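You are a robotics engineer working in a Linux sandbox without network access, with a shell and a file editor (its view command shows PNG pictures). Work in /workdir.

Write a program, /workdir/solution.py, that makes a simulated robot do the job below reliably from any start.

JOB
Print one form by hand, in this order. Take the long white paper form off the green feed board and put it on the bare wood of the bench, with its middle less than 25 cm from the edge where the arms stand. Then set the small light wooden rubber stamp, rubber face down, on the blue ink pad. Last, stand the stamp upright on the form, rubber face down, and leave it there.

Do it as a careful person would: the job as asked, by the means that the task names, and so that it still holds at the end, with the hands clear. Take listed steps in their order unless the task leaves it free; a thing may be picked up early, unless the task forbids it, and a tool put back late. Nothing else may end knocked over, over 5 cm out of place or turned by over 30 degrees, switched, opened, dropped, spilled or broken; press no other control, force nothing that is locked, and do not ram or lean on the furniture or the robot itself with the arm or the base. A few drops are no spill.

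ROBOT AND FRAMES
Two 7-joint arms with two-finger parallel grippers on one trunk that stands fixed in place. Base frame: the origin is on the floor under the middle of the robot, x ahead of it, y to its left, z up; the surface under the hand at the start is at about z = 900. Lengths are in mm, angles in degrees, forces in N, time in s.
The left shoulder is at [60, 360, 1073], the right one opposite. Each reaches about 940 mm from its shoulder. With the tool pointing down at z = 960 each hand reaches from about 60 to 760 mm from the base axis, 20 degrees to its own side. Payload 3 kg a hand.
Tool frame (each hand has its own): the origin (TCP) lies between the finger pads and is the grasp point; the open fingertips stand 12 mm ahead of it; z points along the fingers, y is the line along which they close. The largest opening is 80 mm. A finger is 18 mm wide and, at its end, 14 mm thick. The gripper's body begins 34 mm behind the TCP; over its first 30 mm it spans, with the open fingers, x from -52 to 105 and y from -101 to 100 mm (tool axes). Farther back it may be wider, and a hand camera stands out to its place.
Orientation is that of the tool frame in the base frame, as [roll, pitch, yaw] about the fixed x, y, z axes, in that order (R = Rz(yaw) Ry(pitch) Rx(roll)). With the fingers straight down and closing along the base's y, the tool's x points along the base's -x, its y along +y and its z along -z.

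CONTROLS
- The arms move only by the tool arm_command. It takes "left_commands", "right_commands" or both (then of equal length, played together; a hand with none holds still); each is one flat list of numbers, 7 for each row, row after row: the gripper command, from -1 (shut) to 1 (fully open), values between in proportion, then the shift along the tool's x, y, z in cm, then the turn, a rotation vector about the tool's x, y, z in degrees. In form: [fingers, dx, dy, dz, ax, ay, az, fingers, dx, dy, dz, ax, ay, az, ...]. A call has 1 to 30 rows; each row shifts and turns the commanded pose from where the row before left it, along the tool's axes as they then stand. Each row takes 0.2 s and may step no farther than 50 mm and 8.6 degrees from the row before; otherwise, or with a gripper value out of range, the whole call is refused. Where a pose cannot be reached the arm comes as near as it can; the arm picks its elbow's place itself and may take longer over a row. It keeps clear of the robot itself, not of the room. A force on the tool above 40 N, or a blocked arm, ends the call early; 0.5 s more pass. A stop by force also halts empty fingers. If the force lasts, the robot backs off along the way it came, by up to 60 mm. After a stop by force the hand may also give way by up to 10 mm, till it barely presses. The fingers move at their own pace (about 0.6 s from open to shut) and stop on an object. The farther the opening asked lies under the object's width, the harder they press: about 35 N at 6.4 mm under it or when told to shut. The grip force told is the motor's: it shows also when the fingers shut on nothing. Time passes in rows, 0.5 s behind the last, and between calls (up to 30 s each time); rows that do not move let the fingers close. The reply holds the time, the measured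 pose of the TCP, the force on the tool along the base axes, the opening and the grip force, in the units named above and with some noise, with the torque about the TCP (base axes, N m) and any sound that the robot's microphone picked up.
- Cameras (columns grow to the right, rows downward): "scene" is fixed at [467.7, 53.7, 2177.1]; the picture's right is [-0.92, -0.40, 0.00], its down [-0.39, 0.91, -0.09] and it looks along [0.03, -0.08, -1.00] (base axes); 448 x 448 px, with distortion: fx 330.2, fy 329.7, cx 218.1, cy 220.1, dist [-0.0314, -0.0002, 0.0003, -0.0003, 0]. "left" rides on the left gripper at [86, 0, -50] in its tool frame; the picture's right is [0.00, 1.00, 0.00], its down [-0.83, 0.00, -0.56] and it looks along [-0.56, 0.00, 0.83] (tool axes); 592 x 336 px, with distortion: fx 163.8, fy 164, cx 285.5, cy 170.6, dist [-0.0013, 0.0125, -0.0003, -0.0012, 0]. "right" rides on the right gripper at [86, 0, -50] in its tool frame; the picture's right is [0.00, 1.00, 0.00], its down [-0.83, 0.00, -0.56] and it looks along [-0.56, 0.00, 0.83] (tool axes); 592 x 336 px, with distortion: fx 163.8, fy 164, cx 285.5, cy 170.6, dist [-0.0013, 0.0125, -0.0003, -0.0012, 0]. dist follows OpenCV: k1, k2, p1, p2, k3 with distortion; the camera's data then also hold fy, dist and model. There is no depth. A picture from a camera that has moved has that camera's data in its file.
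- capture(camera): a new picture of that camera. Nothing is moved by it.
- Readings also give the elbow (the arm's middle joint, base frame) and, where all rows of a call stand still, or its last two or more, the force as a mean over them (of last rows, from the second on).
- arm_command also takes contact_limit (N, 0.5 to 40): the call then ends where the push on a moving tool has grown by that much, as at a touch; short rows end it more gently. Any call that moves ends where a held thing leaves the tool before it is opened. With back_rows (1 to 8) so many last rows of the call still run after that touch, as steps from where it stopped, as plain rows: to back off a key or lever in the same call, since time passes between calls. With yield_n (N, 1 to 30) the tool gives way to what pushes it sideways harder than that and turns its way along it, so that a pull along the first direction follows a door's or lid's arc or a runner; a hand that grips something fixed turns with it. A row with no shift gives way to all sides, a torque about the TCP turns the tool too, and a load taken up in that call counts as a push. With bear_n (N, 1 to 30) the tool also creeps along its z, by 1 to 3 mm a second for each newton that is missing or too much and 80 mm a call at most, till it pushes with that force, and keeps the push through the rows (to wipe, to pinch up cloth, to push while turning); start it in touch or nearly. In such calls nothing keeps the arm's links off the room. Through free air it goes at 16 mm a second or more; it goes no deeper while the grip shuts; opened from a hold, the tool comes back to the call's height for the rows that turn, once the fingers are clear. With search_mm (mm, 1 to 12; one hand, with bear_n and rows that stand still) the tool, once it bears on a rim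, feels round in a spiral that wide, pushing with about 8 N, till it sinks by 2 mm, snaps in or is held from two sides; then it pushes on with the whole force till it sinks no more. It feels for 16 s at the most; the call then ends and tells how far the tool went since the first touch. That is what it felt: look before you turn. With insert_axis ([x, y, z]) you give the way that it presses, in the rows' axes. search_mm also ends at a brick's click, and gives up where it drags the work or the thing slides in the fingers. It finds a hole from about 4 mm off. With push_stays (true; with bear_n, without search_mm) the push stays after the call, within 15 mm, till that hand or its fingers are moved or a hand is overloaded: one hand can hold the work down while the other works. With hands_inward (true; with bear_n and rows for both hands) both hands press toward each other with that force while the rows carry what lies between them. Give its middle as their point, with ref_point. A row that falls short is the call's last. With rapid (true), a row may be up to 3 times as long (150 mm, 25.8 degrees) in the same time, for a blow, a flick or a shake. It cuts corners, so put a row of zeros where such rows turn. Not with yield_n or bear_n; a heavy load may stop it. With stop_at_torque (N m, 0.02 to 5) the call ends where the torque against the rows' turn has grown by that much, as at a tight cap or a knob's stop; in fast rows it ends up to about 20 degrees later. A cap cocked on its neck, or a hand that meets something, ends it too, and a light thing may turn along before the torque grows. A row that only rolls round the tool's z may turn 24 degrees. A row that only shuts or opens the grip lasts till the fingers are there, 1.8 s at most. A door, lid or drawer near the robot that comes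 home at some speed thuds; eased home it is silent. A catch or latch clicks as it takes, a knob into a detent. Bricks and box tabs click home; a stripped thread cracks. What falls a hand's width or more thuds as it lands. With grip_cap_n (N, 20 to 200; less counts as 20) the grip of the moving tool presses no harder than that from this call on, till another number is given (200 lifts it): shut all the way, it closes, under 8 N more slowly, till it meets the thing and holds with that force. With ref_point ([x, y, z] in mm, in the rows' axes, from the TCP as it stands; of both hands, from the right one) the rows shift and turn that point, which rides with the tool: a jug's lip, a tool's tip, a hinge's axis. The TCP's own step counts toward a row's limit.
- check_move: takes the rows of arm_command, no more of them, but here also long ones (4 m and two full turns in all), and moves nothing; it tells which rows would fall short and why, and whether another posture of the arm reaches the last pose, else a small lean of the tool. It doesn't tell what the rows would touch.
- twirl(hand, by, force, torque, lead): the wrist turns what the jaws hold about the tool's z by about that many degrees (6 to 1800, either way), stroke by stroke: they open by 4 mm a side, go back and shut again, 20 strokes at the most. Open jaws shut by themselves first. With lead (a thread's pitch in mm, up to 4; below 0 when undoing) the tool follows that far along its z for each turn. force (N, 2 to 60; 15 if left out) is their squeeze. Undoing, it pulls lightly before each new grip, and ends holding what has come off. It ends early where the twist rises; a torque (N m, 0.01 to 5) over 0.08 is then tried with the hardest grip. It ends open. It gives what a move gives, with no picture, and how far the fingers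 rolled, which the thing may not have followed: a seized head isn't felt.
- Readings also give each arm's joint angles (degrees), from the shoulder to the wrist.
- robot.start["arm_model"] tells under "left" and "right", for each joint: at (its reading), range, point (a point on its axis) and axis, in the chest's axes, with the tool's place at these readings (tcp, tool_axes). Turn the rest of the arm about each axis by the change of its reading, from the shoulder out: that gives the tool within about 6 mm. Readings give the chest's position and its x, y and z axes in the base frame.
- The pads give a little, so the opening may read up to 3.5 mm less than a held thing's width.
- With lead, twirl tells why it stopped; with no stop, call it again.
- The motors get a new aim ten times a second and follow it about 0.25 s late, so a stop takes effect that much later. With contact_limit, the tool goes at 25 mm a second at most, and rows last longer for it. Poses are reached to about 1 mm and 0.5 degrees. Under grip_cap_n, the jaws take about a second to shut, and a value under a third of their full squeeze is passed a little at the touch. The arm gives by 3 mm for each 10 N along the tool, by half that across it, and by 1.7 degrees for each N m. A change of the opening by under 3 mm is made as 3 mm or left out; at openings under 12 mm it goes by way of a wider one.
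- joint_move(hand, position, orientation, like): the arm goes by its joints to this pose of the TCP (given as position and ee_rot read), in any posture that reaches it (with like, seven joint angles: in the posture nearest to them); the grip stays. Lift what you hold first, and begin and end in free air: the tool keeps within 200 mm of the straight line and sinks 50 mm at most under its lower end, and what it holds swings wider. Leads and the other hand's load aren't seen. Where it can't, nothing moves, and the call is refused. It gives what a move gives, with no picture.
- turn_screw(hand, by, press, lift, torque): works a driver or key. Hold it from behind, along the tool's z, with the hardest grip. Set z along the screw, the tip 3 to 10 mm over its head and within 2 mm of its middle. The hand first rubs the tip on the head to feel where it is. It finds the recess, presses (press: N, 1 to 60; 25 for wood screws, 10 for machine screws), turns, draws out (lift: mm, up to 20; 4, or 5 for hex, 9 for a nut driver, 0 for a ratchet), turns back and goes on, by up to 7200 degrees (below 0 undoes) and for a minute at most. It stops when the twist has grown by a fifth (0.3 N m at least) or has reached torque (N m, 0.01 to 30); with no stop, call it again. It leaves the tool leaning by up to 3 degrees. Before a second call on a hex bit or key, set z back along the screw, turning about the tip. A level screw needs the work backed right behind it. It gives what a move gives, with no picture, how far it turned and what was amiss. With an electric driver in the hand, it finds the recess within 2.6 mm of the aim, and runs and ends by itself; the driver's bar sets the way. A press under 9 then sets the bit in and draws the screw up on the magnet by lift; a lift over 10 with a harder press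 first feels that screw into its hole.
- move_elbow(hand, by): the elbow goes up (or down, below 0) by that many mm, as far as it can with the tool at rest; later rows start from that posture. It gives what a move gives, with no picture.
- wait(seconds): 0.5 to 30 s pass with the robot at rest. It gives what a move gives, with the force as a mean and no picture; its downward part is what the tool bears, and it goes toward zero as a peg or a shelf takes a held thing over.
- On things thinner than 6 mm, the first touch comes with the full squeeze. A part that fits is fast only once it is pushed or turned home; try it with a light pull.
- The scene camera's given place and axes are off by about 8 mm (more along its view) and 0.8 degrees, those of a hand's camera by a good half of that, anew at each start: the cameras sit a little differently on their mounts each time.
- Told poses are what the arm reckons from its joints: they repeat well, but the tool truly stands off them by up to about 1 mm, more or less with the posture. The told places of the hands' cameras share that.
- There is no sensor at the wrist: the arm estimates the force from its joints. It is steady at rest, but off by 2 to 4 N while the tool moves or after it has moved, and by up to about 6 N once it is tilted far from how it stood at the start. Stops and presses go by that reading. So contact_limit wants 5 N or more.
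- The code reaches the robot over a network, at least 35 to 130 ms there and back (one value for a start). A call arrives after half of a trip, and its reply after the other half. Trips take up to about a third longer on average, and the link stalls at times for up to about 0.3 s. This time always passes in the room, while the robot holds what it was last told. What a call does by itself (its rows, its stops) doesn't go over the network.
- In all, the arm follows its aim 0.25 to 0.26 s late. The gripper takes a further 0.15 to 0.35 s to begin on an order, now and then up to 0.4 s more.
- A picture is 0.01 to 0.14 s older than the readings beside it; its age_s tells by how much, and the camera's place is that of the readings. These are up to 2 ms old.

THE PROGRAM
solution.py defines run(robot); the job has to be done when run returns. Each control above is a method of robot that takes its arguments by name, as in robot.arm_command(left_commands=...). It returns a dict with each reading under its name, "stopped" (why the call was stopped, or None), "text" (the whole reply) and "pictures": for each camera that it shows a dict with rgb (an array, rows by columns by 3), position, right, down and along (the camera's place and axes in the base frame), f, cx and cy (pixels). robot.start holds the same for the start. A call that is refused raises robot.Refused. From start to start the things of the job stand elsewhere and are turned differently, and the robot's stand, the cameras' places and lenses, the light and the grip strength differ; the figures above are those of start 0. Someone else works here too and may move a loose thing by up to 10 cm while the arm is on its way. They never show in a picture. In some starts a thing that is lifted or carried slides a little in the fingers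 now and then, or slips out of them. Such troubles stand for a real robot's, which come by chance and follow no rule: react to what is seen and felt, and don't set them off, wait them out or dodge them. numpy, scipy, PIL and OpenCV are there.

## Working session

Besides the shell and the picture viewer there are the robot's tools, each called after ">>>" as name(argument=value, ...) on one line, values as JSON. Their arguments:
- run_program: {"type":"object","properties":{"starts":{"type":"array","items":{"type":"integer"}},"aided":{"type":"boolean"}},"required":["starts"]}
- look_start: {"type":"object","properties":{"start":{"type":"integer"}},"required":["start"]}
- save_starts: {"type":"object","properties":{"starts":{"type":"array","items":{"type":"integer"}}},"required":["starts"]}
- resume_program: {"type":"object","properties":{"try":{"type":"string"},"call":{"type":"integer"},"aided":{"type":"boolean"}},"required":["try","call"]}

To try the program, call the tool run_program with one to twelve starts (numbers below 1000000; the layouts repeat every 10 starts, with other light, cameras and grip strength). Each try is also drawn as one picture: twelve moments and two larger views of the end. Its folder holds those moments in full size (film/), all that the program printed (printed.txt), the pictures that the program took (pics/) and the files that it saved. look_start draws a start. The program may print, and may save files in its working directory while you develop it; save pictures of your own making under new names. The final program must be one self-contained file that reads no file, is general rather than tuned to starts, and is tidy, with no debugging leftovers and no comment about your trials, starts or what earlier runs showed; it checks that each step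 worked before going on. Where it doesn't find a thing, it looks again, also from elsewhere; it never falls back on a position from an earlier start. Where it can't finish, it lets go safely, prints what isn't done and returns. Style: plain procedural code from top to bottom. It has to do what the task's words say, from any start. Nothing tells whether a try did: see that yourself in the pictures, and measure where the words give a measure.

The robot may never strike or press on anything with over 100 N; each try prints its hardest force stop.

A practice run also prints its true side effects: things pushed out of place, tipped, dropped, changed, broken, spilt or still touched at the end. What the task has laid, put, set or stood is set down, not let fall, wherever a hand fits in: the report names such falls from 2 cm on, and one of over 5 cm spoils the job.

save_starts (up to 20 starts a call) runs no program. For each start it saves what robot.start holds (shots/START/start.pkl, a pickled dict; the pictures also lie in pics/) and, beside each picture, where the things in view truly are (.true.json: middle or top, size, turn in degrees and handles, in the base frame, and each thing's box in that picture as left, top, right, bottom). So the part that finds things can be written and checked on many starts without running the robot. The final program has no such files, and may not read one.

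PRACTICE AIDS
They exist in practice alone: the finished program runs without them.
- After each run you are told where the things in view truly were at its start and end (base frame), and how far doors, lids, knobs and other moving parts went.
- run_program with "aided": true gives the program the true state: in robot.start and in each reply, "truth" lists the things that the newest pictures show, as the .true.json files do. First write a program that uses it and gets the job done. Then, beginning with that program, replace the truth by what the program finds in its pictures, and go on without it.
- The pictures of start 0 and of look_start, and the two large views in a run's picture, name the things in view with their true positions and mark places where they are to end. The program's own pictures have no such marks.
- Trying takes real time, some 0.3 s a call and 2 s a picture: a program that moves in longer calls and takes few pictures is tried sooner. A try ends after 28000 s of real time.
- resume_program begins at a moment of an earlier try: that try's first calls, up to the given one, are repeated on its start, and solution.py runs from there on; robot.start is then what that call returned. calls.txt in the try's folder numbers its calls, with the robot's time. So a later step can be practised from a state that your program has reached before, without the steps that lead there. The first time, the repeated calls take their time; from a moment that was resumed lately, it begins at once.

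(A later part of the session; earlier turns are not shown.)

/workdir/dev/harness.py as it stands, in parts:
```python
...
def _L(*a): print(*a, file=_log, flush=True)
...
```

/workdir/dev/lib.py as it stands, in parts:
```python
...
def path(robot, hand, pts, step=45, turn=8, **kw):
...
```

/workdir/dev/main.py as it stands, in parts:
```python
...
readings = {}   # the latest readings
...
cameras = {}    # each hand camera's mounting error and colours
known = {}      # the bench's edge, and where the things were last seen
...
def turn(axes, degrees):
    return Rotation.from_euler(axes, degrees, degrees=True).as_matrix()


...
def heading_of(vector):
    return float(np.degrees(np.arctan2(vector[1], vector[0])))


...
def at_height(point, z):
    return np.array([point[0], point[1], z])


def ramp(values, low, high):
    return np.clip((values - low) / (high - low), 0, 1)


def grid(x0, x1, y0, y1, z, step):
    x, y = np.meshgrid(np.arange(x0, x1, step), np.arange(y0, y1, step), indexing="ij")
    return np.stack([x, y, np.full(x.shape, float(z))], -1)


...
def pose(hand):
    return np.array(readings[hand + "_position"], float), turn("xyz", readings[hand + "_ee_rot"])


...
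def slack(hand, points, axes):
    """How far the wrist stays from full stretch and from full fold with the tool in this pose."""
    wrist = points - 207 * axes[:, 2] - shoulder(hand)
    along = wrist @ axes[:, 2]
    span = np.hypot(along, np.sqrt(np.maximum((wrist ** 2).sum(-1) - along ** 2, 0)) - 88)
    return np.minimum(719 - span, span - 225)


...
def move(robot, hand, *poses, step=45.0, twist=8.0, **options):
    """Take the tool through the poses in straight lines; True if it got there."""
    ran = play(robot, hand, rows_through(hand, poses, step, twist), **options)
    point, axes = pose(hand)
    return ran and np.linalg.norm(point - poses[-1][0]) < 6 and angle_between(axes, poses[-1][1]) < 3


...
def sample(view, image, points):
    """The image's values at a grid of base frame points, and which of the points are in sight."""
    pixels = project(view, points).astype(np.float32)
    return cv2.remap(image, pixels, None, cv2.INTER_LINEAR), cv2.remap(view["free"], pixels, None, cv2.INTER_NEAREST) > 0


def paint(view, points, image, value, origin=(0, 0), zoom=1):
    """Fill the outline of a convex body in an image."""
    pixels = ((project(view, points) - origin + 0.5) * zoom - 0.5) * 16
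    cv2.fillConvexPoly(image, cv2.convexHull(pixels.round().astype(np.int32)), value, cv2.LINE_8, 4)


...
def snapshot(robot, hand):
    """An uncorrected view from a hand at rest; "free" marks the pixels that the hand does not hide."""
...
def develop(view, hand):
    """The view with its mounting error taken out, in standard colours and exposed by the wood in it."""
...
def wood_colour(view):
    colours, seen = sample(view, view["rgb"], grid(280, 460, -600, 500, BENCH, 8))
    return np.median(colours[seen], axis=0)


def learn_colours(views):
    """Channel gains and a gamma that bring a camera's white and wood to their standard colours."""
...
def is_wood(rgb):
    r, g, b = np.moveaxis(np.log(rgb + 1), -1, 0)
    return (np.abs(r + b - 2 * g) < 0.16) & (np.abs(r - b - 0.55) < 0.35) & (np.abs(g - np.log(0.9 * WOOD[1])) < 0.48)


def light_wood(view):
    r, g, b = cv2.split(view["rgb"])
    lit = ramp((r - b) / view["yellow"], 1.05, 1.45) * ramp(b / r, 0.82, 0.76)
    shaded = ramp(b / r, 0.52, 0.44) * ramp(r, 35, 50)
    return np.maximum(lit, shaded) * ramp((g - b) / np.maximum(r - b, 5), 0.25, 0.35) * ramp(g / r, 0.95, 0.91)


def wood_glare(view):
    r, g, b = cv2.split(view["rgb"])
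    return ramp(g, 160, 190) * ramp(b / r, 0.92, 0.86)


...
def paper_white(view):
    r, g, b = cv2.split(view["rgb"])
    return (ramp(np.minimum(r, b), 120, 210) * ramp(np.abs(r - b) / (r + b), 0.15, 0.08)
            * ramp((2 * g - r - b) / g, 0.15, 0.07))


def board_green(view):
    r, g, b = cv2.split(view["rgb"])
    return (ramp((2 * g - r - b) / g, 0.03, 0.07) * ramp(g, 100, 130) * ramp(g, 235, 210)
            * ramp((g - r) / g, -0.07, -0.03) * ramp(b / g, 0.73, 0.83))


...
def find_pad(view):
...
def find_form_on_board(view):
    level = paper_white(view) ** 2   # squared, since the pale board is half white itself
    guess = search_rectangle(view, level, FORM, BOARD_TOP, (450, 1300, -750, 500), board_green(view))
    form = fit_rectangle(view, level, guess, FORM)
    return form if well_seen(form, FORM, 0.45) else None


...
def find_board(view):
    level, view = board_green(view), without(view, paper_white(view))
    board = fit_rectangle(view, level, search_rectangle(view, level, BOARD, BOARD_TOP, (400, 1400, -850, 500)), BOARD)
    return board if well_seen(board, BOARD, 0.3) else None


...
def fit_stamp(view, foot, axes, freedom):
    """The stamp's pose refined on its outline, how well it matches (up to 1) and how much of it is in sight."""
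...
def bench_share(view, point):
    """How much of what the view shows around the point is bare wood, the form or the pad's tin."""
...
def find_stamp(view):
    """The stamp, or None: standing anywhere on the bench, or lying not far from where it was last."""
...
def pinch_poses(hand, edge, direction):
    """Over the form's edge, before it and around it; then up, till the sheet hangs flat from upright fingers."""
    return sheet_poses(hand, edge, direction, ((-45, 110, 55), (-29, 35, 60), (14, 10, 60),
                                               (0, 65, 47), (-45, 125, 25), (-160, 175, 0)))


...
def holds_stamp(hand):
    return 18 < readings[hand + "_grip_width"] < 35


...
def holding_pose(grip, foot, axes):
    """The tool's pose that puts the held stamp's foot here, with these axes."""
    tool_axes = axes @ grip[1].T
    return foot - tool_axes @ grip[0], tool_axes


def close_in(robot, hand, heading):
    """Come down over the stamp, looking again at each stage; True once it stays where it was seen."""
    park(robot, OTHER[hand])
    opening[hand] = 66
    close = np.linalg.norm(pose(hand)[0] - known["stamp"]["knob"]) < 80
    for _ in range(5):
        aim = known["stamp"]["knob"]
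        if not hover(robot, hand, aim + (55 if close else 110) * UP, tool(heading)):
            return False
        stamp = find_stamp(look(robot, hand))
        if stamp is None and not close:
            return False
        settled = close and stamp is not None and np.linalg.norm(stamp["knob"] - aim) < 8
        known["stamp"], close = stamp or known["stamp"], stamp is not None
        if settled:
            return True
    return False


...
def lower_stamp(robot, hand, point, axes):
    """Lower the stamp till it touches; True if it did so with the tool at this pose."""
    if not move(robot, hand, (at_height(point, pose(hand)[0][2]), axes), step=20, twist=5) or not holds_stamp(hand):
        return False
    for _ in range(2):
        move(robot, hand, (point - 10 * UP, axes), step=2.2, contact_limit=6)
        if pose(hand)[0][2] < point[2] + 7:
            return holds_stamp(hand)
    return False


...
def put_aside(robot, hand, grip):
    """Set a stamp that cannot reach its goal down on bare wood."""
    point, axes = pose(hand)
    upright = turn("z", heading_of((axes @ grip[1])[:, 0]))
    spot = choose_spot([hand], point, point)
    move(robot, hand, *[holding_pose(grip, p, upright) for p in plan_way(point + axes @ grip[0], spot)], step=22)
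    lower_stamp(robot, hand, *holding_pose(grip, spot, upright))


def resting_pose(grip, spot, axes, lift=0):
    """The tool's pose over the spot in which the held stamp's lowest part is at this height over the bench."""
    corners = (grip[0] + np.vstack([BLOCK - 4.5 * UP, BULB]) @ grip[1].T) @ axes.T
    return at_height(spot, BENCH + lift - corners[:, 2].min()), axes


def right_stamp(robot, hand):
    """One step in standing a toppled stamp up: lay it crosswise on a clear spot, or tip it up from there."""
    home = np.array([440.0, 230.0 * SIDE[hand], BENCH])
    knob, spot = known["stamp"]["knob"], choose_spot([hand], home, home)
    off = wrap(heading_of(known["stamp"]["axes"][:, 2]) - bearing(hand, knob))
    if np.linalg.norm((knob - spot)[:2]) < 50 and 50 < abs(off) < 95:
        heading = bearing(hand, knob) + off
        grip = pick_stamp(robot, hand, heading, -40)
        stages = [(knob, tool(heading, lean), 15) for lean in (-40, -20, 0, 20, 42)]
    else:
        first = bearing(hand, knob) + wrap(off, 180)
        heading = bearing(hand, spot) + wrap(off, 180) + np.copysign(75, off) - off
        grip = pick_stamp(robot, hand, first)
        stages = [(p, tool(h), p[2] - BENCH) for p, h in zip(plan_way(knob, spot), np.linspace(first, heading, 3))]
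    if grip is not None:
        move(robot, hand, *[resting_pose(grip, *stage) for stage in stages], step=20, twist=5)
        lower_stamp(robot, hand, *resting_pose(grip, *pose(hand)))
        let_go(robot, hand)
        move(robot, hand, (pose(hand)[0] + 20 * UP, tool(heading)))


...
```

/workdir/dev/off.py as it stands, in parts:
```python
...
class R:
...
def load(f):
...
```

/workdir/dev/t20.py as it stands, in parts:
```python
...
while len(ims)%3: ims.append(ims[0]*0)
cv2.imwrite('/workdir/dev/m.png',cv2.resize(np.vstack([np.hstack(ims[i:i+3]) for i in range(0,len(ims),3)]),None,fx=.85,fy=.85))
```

```bash
cd /workdir/dev && python - <<'E'
s=open('main.py').read()
def rep(a,b):
    global s
    assert s.count(a)==1,(s.count(a),a)
    s=s.replace(a,b)
rep('''    return 18 < readings[hand + "_grip_width"] < 35
''','''    return 18 < readings[hand + "_grip_width"] < 35 and "left the tool" not in (readings["stopped"] or "")
''')
rep('''    if not move(robot, hand, (at_height(point, pose(hand)[0][2]), axes), step=20, twist=5) or not holds_stamp(hand):
        return False
''','''    over = at_height(point, pose(hand)[0][2])
    if not (holds_stamp(hand) and move(robot, hand, (over, axes), step=20, twist=5) and holds_stamp(hand)):
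        return False
''')
rep('''    lower_stamp(robot, hand, *holding_pose(grip, spot, upright))
''','''    lower_stamp(robot, hand, *resting_pose(grip, *pose(hand)))
''')
# keep resting_pose next to holding_pose
a=s.index('def resting_pose'); b=s.index('def right_stamp'); blk=s[a:b]; s=s[:a]+s[b:]
rep('def close_in(',blk+'def close_in(')
open('main.py','w').write(s)
E
cat > t21.py <<'E'
from off import *
rows=[]
for run in sorted(glob.glob('/workdir/runs/013_start4*')):
    first={}
    for f in sorted(glob.glob(run+'/c0[012]*.pkl')):
        for n,T in pickle.load(open(f,'rb'))['truth'].items(): first.setdefault(n,T)
    S=first['front bench strip']; o=np.array(S['top']); yaw=S['yaw']+90; R=M.turn('z',yaw)
    loc=lambda p:((np.array(p)-o)@R)[:2].round().astype(int).tolist()
    c=np.array(first['overtime form']['own_corners']); e=(c[0]+c[1])/2; e[2]=986; d=(c[2]-c[1])*[1,1,0]; d/=np.linalg.norm(d)
    sl={h:[int(M.slack(h,*p)) for p in M.pinch_poses(h,e,d)] for h in M.SIDE}
    print(run[-1],o[:2],yaw,'stamp',loc(first['rubber stamp']['centre']),'pad',loc(first['stamp pad']['top']),'edge',loc(e),round(M.heading_of(d)-yaw),max(sl.items(),key=lambda t:min(t[1])))
E
python t21.py
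```

```text
9 [350. 120.] -2.0 stamp [230, 326] pad [21, -419] edge [444, -56] -28 ('left', [183, 175, 131, 132, 105, 96])
0 [347. -44.] 5.0 stamp [205, 443] pad [-22, -544] edge [444, -52] -28 ('left', [134, 126, 82, 83, 58, 52])
1 [353. -85.] -4.0 stamp [250, 338] pad [46, -258] edge [444, -57] -28 ('right', [159, 165, 142, 130, 97, 78])
2 [322. -63.] 2.0 stamp [256, 480] pad [-1, -448] edge [444, -57] -29 ('right', [163, 169, 145, 134, 101, 81])
3 [379. -28.] 2.0 stamp [245, 313] pad [53, -505] edge [444, -56] -28 ('left', [103, 94, 50, 51, 28, 24])
4 [363.  58.] -1.0 stamp [158, 148] pad [20, -461] edge [444, -51] -28 ('left', [150, 141, 97, 98, 73, 66])
5 [388. -79.] 5.0 stamp [243, 319] pad [46, -329] edge [444, -54] -29 ('right', [109, 112, 85, 75, 45, 30])
6 [ 314. -110.] 1.0 stamp [206, 267] pad [98, -421] edge [444, -57] -29 ('right', [195, 201, 176, 165, 130, 109])
7 [369. -68.] -5.0 stamp [212, 433] pad [123, -258] edge [444, -53] -28 ('right', [138, 145, 122, 111, 79, 60])
8 [ 292. -111.] 1.0 stamp [252, 365] pad [24, -462] edge [443, -58] -29 ('right', [215, 222, 197, 186, 150, 128])
```

>>> save_starts(starts=[5000,5001,5002,5003,5004,5005,5006,5007,5008,5009,5010,5011,5012,5013,5014,5015,5016,5017,5018,5019])

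```text
shots/5000: start.pkl, pics/000_scene.true.json, pics/000_right.true.json, pics/000_left.true.json
shots/5001: start.pkl, pics/000_scene.true.json, pics/000_right.true.json, pics/000_left.true.json
shots/5002: start.pkl, pics/000_scene.true.json, pics/000_right.true.json, pics/000_left.true.json
shots/5003: start.pkl, pics/000_scene.true.json, pics/000_right.true.json, pics/000_left.true.json
shots/5004: start.pkl, pics/000_scene.true.json, pics/000_right.true.json, pics/000_left.true.json
shots/5005: start.pkl, pics/000_scene.true.json, pics/000_right.true.json, pics/000_left.true.json
shots/5006: start.pkl, pics/000_scene.true.json, pics/000_right.true.json, pics/000_left.true.json
shots/5007: start.pkl, pics/000_scene.true.json, pics/000_right.true.json, pics/000_left.true.json
shots/5008: start.pkl, pics/000_scene.true.json, pics/000_right.true.json, pics/000_left.true.json
shots/5009: start.pkl, pics/000_scene.true.json, pics/000_right.true.json, pics/000_left.true.json
shots/5010: start.pkl, pics/000_scene.true.json, pics/000_right.true.json, pics/000_left.true.json
shots/5011: start.pkl, pics/000_scene.true.json, pics/000_right.true.json, pics/000_left.true.json
shots/5012: start.pkl, pics/000_scene.true.json, pics/000_right.true.json, pics/000_left.true.json
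shots/5013: start.pkl, pics/000_scene.true.json, pics/000_right.true.json, pics/000_left.true.json
shots/5014: start.pkl, pics/000_scene.true.json, pics/000_right.true.json, pics/000_left.true.json
shots/5015: start.pkl, pics/000_scene.true.json, pics/000_right.true.json, pics/000_left.true.json
shots/5016: start.pkl, pics/000_scene.true.json, pics/000_right.true.json, pics/000_left.true.json
shots/5017: start.pkl, pics/000_scene.true.json, pics/000_right.true.json, pics/000_left.true.json
shots/5018: start.pkl, pics/000_scene.true.json, pics/000_right.true.json, pics/000_left.true.json
shots/5019: start.pkl, pics/000_scene.true.json, pics/000_right.true.json, pics/000_left.true.json
```

```bash
cd /workdir && ls shots/5000 shots/5000/pics; python - <<'E'
import pickle,json
d=pickle.load(open('/workdir/shots/5000/start.pkl','rb')); print(d.keys(), d['pictures']['left'].keys())
t=json.load(open('/workdir/shots/5000/pics/000_left.true.json')); print(type(t), str(t)[:600])
E
```

```text
shots/5000:
pics
start.pkl

shots/5000/pics:
000_left.json
000_left.png
000_left.true.json
000_right.json
000_right.png
000_right.true.json
000_scene.json
000_scene.png
000_scene.true.json
dict_keys(['stopped', 'text', 'time', 'left_position', 'left_ee_rot', 'left_wrist_force', 'left_moment', 'left_grip_width', 'left_grip_force', 'left_joint angles', 'left_elbow', 'right_position', 'right_ee_rot', 'right_wrist_force', 'right_moment', 'right_grip_width', 'right_grip_force', 'right_joint angles', 'right_elbow', 'chest position', 'chest axes', 'pictures', 'arm_model']) dict_keys(['position', 'right', 'down', 'along', 'f', 'cx', 'cy', 'fy', 'dist', 'model', 'age_s', 'rgb'])
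<class 'dict'> {'time_s': 0.0, 'things': [{'name': 'overtime form', 'centre': [867.0, -87.0, 985.0], 'corners': [[1018.0, 66.0, 986.0], [873.0, 127.0, 964.0], [715.0, -240.0, 986.0], [862.0, -302.0, 987.0]], 'top_z': 987.0, 'own_corners': [[873.0, 127.0, 964.0], [715.0, -240.0, 986.0], [862.0, -302.0, 987.0], [1018.0, 66.0, 986.0]], 'lies_open': 1.0, 'box': [159, 188, 290, 249]}, {'name': 'front bench strip', 'top': [347.0, -44.0, 900.0], 'size': [1120.0, 240.0], 'yaw': -85.0}, {'name': 'rubber stamp', 'centre': [513.0, 415.0, 939.0], 'size': [62.0, 32.0, 78.0], 'yaw': -110.0, 'tilt': 0, 'foot_top_z': [900.0
```

>>> save_starts(starts=[5020,5021,5022,5023,5024,5025,5026,5027,5028,5029,5030,5031,5032,5033,5034,5035,5036,5037,5038,5039])

```text
shots/5020: start.pkl, pics/000_scene.true.json, pics/000_right.true.json, pics/000_left.true.json
shots/5021: start.pkl, pics/000_scene.true.json, pics/000_right.true.json, pics/000_left.true.json
shots/5022: start.pkl, pics/000_scene.true.json, pics/000_right.true.json, pics/000_left.true.json
shots/5023: start.pkl, pics/000_scene.true.json, pics/000_right.true.json, pics/000_left.true.json
shots/5024: start.pkl, pics/000_scene.true.json, pics/000_right.true.json, pics/000_left.true.json
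shots/5025: start.pkl, pics/000_scene.true.json, pics/000_right.true.json, pics/000_left.true.json
shots/5026: start.pkl, pics/000_scene.true.json, pics/000_right.true.json, pics/000_left.true.json
shots/5027: start.pkl, pics/000_scene.true.json, pics/000_right.true.json, pics/000_left.true.json
shots/5028: start.pkl, pics/000_scene.true.json, pics/000_right.true.json, pics/000_left.true.json
shots/5029: start.pkl, pics/000_scene.true.json, pics/000_right.true.json, pics/000_left.true.json
shots/5030: start.pkl, pics/000_scene.true.json, pics/000_right.true.json, pics/000_left.true.json
shots/5031: start.pkl, pics/000_scene.true.json, pics/000_right.true.json, pics/000_left.true.json
shots/5032: start.pkl, pics/000_scene.true.json, pics/000_right.true.json, pics/000_left.true.json
shots/5033: start.pkl, pics/000_scene.true.json, pics/000_right.true.json, pics/000_left.true.json
shots/5034: start.pkl, pics/000_scene.true.json, pics/000_right.true.json, pics/000_left.true.json
shots/5035: start.pkl, pics/000_scene.true.json, pics/000_right.true.json, pics/000_left.true.json
shots/5036: start.pkl, pics/000_scene.true.json, pics/000_right.true.json, pics/000_left.true.json
shots/5037: start.pkl, pics/000_scene.true.json, pics/000_right.true.json, pics/000_left.true.json
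shots/5038: start.pkl, pics/000_scene.true.json, pics/000_right.true.json, pics/000_left.true.json
shots/5039: start.pkl, pics/000_scene.true.json, pics/000_right.true.json, pics/000_left.true.json
```

>>> save_starts(starts=[5040,5041,5042,5043,5044,5045,5046,5047,5048,5049,5050,5051,5052,5053,5054,5055,5056,5057,5058,5059])

```text
shots/5040: start.pkl, pics/000_scene.true.json, pics/000_right.true.json, pics/000_left.true.json
shots/5041: start.pkl, pics/000_scene.true.json, pics/000_right.true.json, pics/000_left.true.json
shots/5042: start.pkl, pics/000_scene.true.json, pics/000_right.true.json, pics/000_left.true.json
shots/5043: start.pkl, pics/000_scene.true.json, pics/000_right.true.json, pics/000_left.true.json
shots/5044: start.pkl, pics/000_scene.true.json, pics/000_right.true.json, pics/000_left.true.json
shots/5045: start.pkl, pics/000_scene.true.json, pics/000_right.true.json, pics/000_left.true.json
shots/5046: start.pkl, pics/000_scene.true.json, pics/000_right.true.json, pics/000_left.true.json
shots/5047: start.pkl, pics/000_scene.true.json, pics/000_right.true.json, pics/000_left.true.json
shots/5048: start.pkl, pics/000_scene.true.json, pics/000_right.true.json, pics/000_left.true.json
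shots/5049: start.pkl, pics/000_scene.true.json, pics/000_right.true.json, pics/000_left.true.json
shots/5050: start.pkl, pics/000_scene.true.json, pics/000_right.true.json, pics/000_left.true.json
shots/5051: start.pkl, pics/000_scene.true.json, pics/000_right.true.json, pics/000_left.true.json
shots/5052: start.pkl, pics/000_scene.true.json, pics/000_right.true.json, pics/000_left.true.json
shots/5053: start.pkl, pics/000_scene.true.json, pics/000_right.true.json, pics/000_left.true.json
shots/5054: start.pkl, pics/000_scene.true.json, pics/000_right.true.json, pics/000_left.true.json
shots/5055: start.pkl, pics/000_scene.true.json, pics/000_right.true.json, pics/000_left.true.json
shots/5056: start.pkl, pics/000_scene.true.json, pics/000_right.true.json, pics/000_left.true.json
shots/5057: start.pkl, pics/000_scene.true.json, pics/000_right.true.json, pics/000_left.true.json
shots/5058: start.pkl, pics/000_scene.true.json, pics/000_right.true.json, pics/000_left.true.json
shots/5059: start.pkl, pics/000_scene.true.json, pics/000_right.true.json, pics/000_left.true.json
```

>>> save_starts(starts=[5060,5061,5062,5063,5064,5065,5066,5067,5068,5069,5070,5071,5072,5073,5074,5075,5076,5077,5078,5079])

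```text
shots/5060: start.pkl, pics/000_scene.true.json, pics/000_right.true.json, pics/000_left.true.json
shots/5061: start.pkl, pics/000_scene.true.json, pics/000_right.true.json, pics/000_left.true.json
shots/5062: start.pkl, pics/000_scene.true.json, pics/000_right.true.json, pics/000_left.true.json
shots/5063: start.pkl, pics/000_scene.true.json, pics/000_right.true.json, pics/000_left.true.json
shots/5064: start.pkl, pics/000_scene.true.json, pics/000_right.true.json, pics/000_left.true.json
shots/5065: start.pkl, pics/000_scene.true.json, pics/000_right.true.json, pics/000_left.true.json
shots/5066: start.pkl, pics/000_scene.true.json, pics/000_right.true.json, pics/000_left.true.json
shots/5067: start.pkl, pics/000_scene.true.json, pics/000_right.true.json, pics/000_left.true.json
shots/5068: start.pkl, pics/000_scene.true.json, pics/000_right.true.json, pics/000_left.true.json
shots/5069: start.pkl, pics/000_scene.true.json, pics/000_right.true.json, pics/000_left.true.json
shots/5070: start.pkl, pics/000_scene.true.json, pics/000_right.true.json, pics/000_left.true.json
shots/5071: start.pkl, pics/000_scene.true.json, pics/000_right.true.json, pics/000_left.true.json
shots/5072: start.pkl, pics/000_scene.true.json, pics/000_right.true.json, pics/000_left.true.json
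shots/5073: start.pkl, pics/000_scene.true.json, pics/000_right.true.json, pics/000_left.true.json
shots/5074: start.pkl, pics/000_scene.true.json, pics/000_right.true.json, pics/000_left.true.json
shots/5075: start.pkl, pics/000_scene.true.json, pics/000_right.true.json, pics/000_left.true.json
shots/5076: start.pkl, pics/000_scene.true.json, pics/000_right.true.json, pics/000_left.true.json
shots/5077: start.pkl, pics/000_scene.true.json, pics/000_right.true.json, pics/000_left.true.json
shots/5078: start.pkl, pics/000_scene.true.json, pics/000_right.true.json, pics/000_left.true.json
shots/5079: start.pkl, pics/000_scene.true.json, pics/000_right.true.json, pics/000_left.true.json
```

>>> save_starts(starts=[5080,5081,5082,5083,5084,5085,5086,5087,5088,5089,5090,5091,5092,5093,5094,5095,5096,5097,5098,5099])

```text
shots/5080: start.pkl, pics/000_scene.true.json, pics/000_right.true.json, pics/000_left.true.json
shots/5081: start.pkl, pics/000_scene.true.json, pics/000_right.true.json, pics/000_left.true.json
shots/5082: start.pkl, pics/000_scene.true.json, pics/000_right.true.json, pics/000_left.true.json
shots/5083: start.pkl, pics/000_scene.true.json, pics/000_right.true.json, pics/000_left.true.json
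shots/5084: start.pkl, pics/000_scene.true.json, pics/000_right.true.json, pics/000_left.true.json
shots/5085: start.pkl, pics/000_scene.true.json, pics/000_right.true.json, pics/000_left.true.json
shots/5086: start.pkl, pics/000_scene.true.json, pics/000_right.true.json, pics/000_left.true.json
shots/5087: start.pkl, pics/000_scene.true.json, pics/000_right.true.json, pics/000_left.true.json
shots/5088: start.pkl, pics/000_scene.true.json, pics/000_right.true.json, pics/000_left.true.json
shots/5089: start.pkl, pics/000_scene.true.json, pics/000_right.true.json, pics/000_left.true.json
shots/5090: start.pkl, pics/000_scene.true.json, pics/000_right.true.json, pics/000_left.true.json
shots/5091: start.pkl, pics/000_scene.true.json, pics/000_right.true.json, pics/000_left.true.json
shots/5092: start.pkl, pics/000_scene.true.json, pics/000_right.true.json, pics/000_left.true.json
shots/5093: start.pkl, pics/000_scene.true.json, pics/000_right.true.json, pics/000_left.true.json
shots/5094: start.pkl, pics/000_scene.true.json, pics/000_right.true.json, pics/000_left.true.json
shots/5095: start.pkl, pics/000_scene.true.json, pics/000_right.true.json, pics/000_left.true.json
shots/5096: start.pkl, pics/000_scene.true.json, pics/000_right.true.json, pics/000_left.true.json
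shots/5097: start.pkl, pics/000_scene.true.json, pics/000_right.true.json, pics/000_left.true.json
shots/5098: start.pkl, pics/000_scene.true.json, pics/000_right.true.json, pics/000_left.true.json
shots/5099: start.pkl, pics/000_scene.true.json, pics/000_right.true.json, pics/000_left.true.json
```

```bash
cd /workdir/dev && cat > t22.py <<'E'
# finders on saved start pictures
from off import *
import json
from multiprocessing import Pool
def view_of(s,h):
    d=pickle.load(open(f'/workdir/shots/{s}/start.pkl','rb'))
    v=M.snapshot(R({'readings':d,'pic':d['pictures'][h]}),h)
    T={t['name']:t for c in('scene','left','right') for t in json.load(open(f'/workdir/shots/{s}/pics/000_{c}.true.json'))['things']}
    M.known.clear(); S=T['front bench strip']; M.known['bench yaw']=S['yaw']+90
    M.known['edge']=np.array(S['top'])-M.turn('z',S['yaw']+90)[:,0]*130
    M.cameras[h]=(np.zeros(6),*M.learn_colours([v]))
    return M.develop(v,h),T,v
def job(s):
    cv2.setNumThreads(1); out={}
    v,T,raw_=view_of(s,'left'); st=M.find_stamp(v)
    out['stamp']=(np.linalg.norm((st['foot']-T['rubber stamp']['centre'])[:2]),st['match']) if st else (np.nan,np.nan)
    pd=M.find_pad(v); out['padL']=(np.linalg.norm(pd['middle']-T['stamp pad']['top']),pd['score']) if pd else (0,np.nan)
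    wl=M.wood_colour(raw_)
    v,T,raw_=view_of(s,'right'); pd=M.find_pad(v)
    out['pad']=(np.linalg.norm(pd['middle']-T['stamp pad']['top']),pd['score']) if pd else (np.nan,np.nan)
    st=M.find_stamp(v); out['stampR']=(np.linalg.norm((st['foot']-T['rubber stamp']['centre'])[:2]),st['match']) if st else (0,np.nan)
    f=M.find_form_on_board(v); out['form']=(np.linalg.norm(f['middle']-T['overtime form']['centre']),f['score']) if f else (np.nan,np.nan)
    b=M.find_board(v); out['board']=(0,b['score']) if b else (np.nan,np.nan)
    return s,out,wl,M.wood_colour(raw_)
if __name__=="__main__":
    ss=sorted(int(os.path.basename(p)) for p in glob.glob('/workdir/shots/*'))
    with Pool(2) as p: R_=p.map(job,ss)
    pickle.dump(R_,open('/tmp/t22.pkl','wb'))
    for k in R_[0][1]:
        a=np.array([r[1][k] for r in R_]); print(k,'err',np.nanpercentile(a[:,0],[50,95]).round(),'score',np.nanpercentile(a[:,1],[0,5,50]).round(2),'bad',[(r[0],)+(() if np.isnan(r[1][k][0]) else (round(r[1][k][0]),)) for r in R_ if not r[1][k][0]<35])
    w=np.array([r[2] for r in R_]+[r[3] for r in R_]); print('wood g',np.percentile(w[:,1],[0,5,50,95,100]),'r/b',np.percentile(w[:,0]/w[:,2],[0,5,50,95,100]).round(2))
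E
OMP_NUM_THREADS=1 python t22.py 2>&1 | grep -v -i warn
```

```text
  return _methods._mean(a, axis=axis, dtype=dtype,
  ret = um.true_divide(
  return _methods._mean(a, axis=axis, dtype=dtype,
  ret = um.true_divide(
multiprocessing.pool.RemoteTraceback: 
"""
Traceback (most recent call last):
  File "/workdir/dev/t22.py", line 17, in job
    pd=M.find_pad(v); out['padL']=(np.linalg.norm(pd['middle']-T['stamp pad']['top']),pd['score']) if pd else (0,np.nan)
  File "/workdir/dev/main.py", line 480, in find_pad
    pad = fit_rectangle(view, level, guess, PAD)
  File "/workdir/dev/main.py", line 448, in fit_rectangle
    z = guess["middle"][2]
        ~~~~~^^^^^^^^^^
KeyError: 'middle'
"""

The above exception was the direct cause of the following exception:

Traceback (most recent call last):
  File "/workdir/dev/t22.py", line 27, in <module>
    with Pool(2) as p: R_=p.map(job,ss)
                          ~~~~~^^^^^^^^
KeyError: 'middle'
```

```bash
cd /workdir/dev && python - <<'E' 2>&1 | grep -v -i warn | tail -8
from off import *
import collections
bad=[]; P=[]
for p in sorted(glob.glob('/workdir/shots/*')):
    d=pickle.load(open(p+'/start.pkl','rb'))
    for h in ('left','right'):
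        v=M.snapshot(R({'readings':d,'pic':d['pictures'][h]}),h)
        n=M.sample(v,v['rgb'],M.grid(280,460,-600,500,900,8))[1].sum()
        P.append((d[h+'_position'][0],d[h+'_position'][2],n))
        if n<200: bad.append((p[-4:],h,d[h+'_position'],int(n)))
print(len(bad),bad[:4]); P=np.array(P); print(P.min(0),P.max(0))
E
```

```text
39 [('s/10', 'left', [657.2, 203.0, 1233.8], 0), ('s/11', 'left', [631.6, 110.5, 1223.3], 0), ('s/12', 'left', [653.8, 134.4, 1194.1], 0), ('s/14', 'left', [624.7, 252.2, 1231.3], 0)]
[ 371.8 1170.4    0. ] [ 668.8 1281.  2610. ]
```

```bash
cd /workdir/dev && python - <<'E'
s=open('t22.py').read()
s=s.replace("def view_of(s,h):","""def wide(view):
    for x1 in (460,520,600,680):
        c,seen=M.sample(view,view['rgb'],M.grid(280,x1,-600,500,900,8))
        if seen.sum()>600: break
    return np.median(c[seen],axis=0)
M.wood_colour=wide
def inview(v,p,r=50):
    return M.sample(v,v['rgb'],np.array(p,float)+M.grid(-r,r+1,-r,r+1,0,r))[1].all()
def view_of(s,h):""")
a=s.index("def job(s):"); b=s.index('if __name__')
s=s[:a]+'''def job(s):
    cv2.setNumThreads(1); out=[]
    for h in ('left','right'):
        v,T,raw_=view_of(s,h); tag=f"{s}{h[0]}"
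        c=np.array(T['rubber stamp']['centre']); st=M.find_stamp(v)
        if st or (h=='left' and inview(v,c)): out.append(('stamp',tag)+((np.linalg.norm((st['foot']-c)[:2]),st['match']) if st else (np.nan,np.nan)))
        c=np.array(T['stamp pad']['top']); pd=M.find_pad(v)
        if pd or (h=='right' and inview(v,c)): out.append(('pad',tag)+((np.linalg.norm(pd['middle']-c),pd['score']) if pd else (np.nan,np.nan)))
        if h=='right':
            c=np.array(T['overtime form']['centre']); f=M.find_form_on_board(v)
            if all(inview(v,p,5) for p in T['overtime form']['corners']):
                out.append(('form',tag)+((np.linalg.norm(f['middle']-c),f['score']) if f else (np.nan,np.nan)))
                b=M.find_board(v); out.append(('board',tag)+((0,b['score']) if b else (np.nan,np.nan)))
    return out
if __name__=="__main__":
    ss=sorted(int(os.path.basename(p)) for p in glob.glob('/workdir/shots/*'))
    with Pool(2) as p: R_=sum(p.map(job,ss),[])
    for k in ('stamp','pad','form','board'):
        rs=[r for r in R_ if r[0]==k]; a=np.array([r[2:] for r in rs])
        if len(rs): print(k,len(rs),'err',np.nanpercentile(a[:,0],[50,95]).round(),'score',np.nanpercentile(a[:,1],[0,5,50]).round(2),'bad',*[r[1]+('' if np.isnan(r[2]) else f"({r[2]:.0f})") for r in rs if not r[2]<35])
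'''
open('t22.py','w').write(s)
E
OMP_NUM_THREADS=1 python t22.py 2>&1 | grep -v -i warn | tail
```

```text
Traceback (most recent call last):
  File "/workdir/dev/t22.py", line 37, in <module>
    with Pool(2) as p: R_=sum(p.map(job,ss),[])
                              ~~~~~^^^^^^^^
KeyError: 'front bench strip'
```

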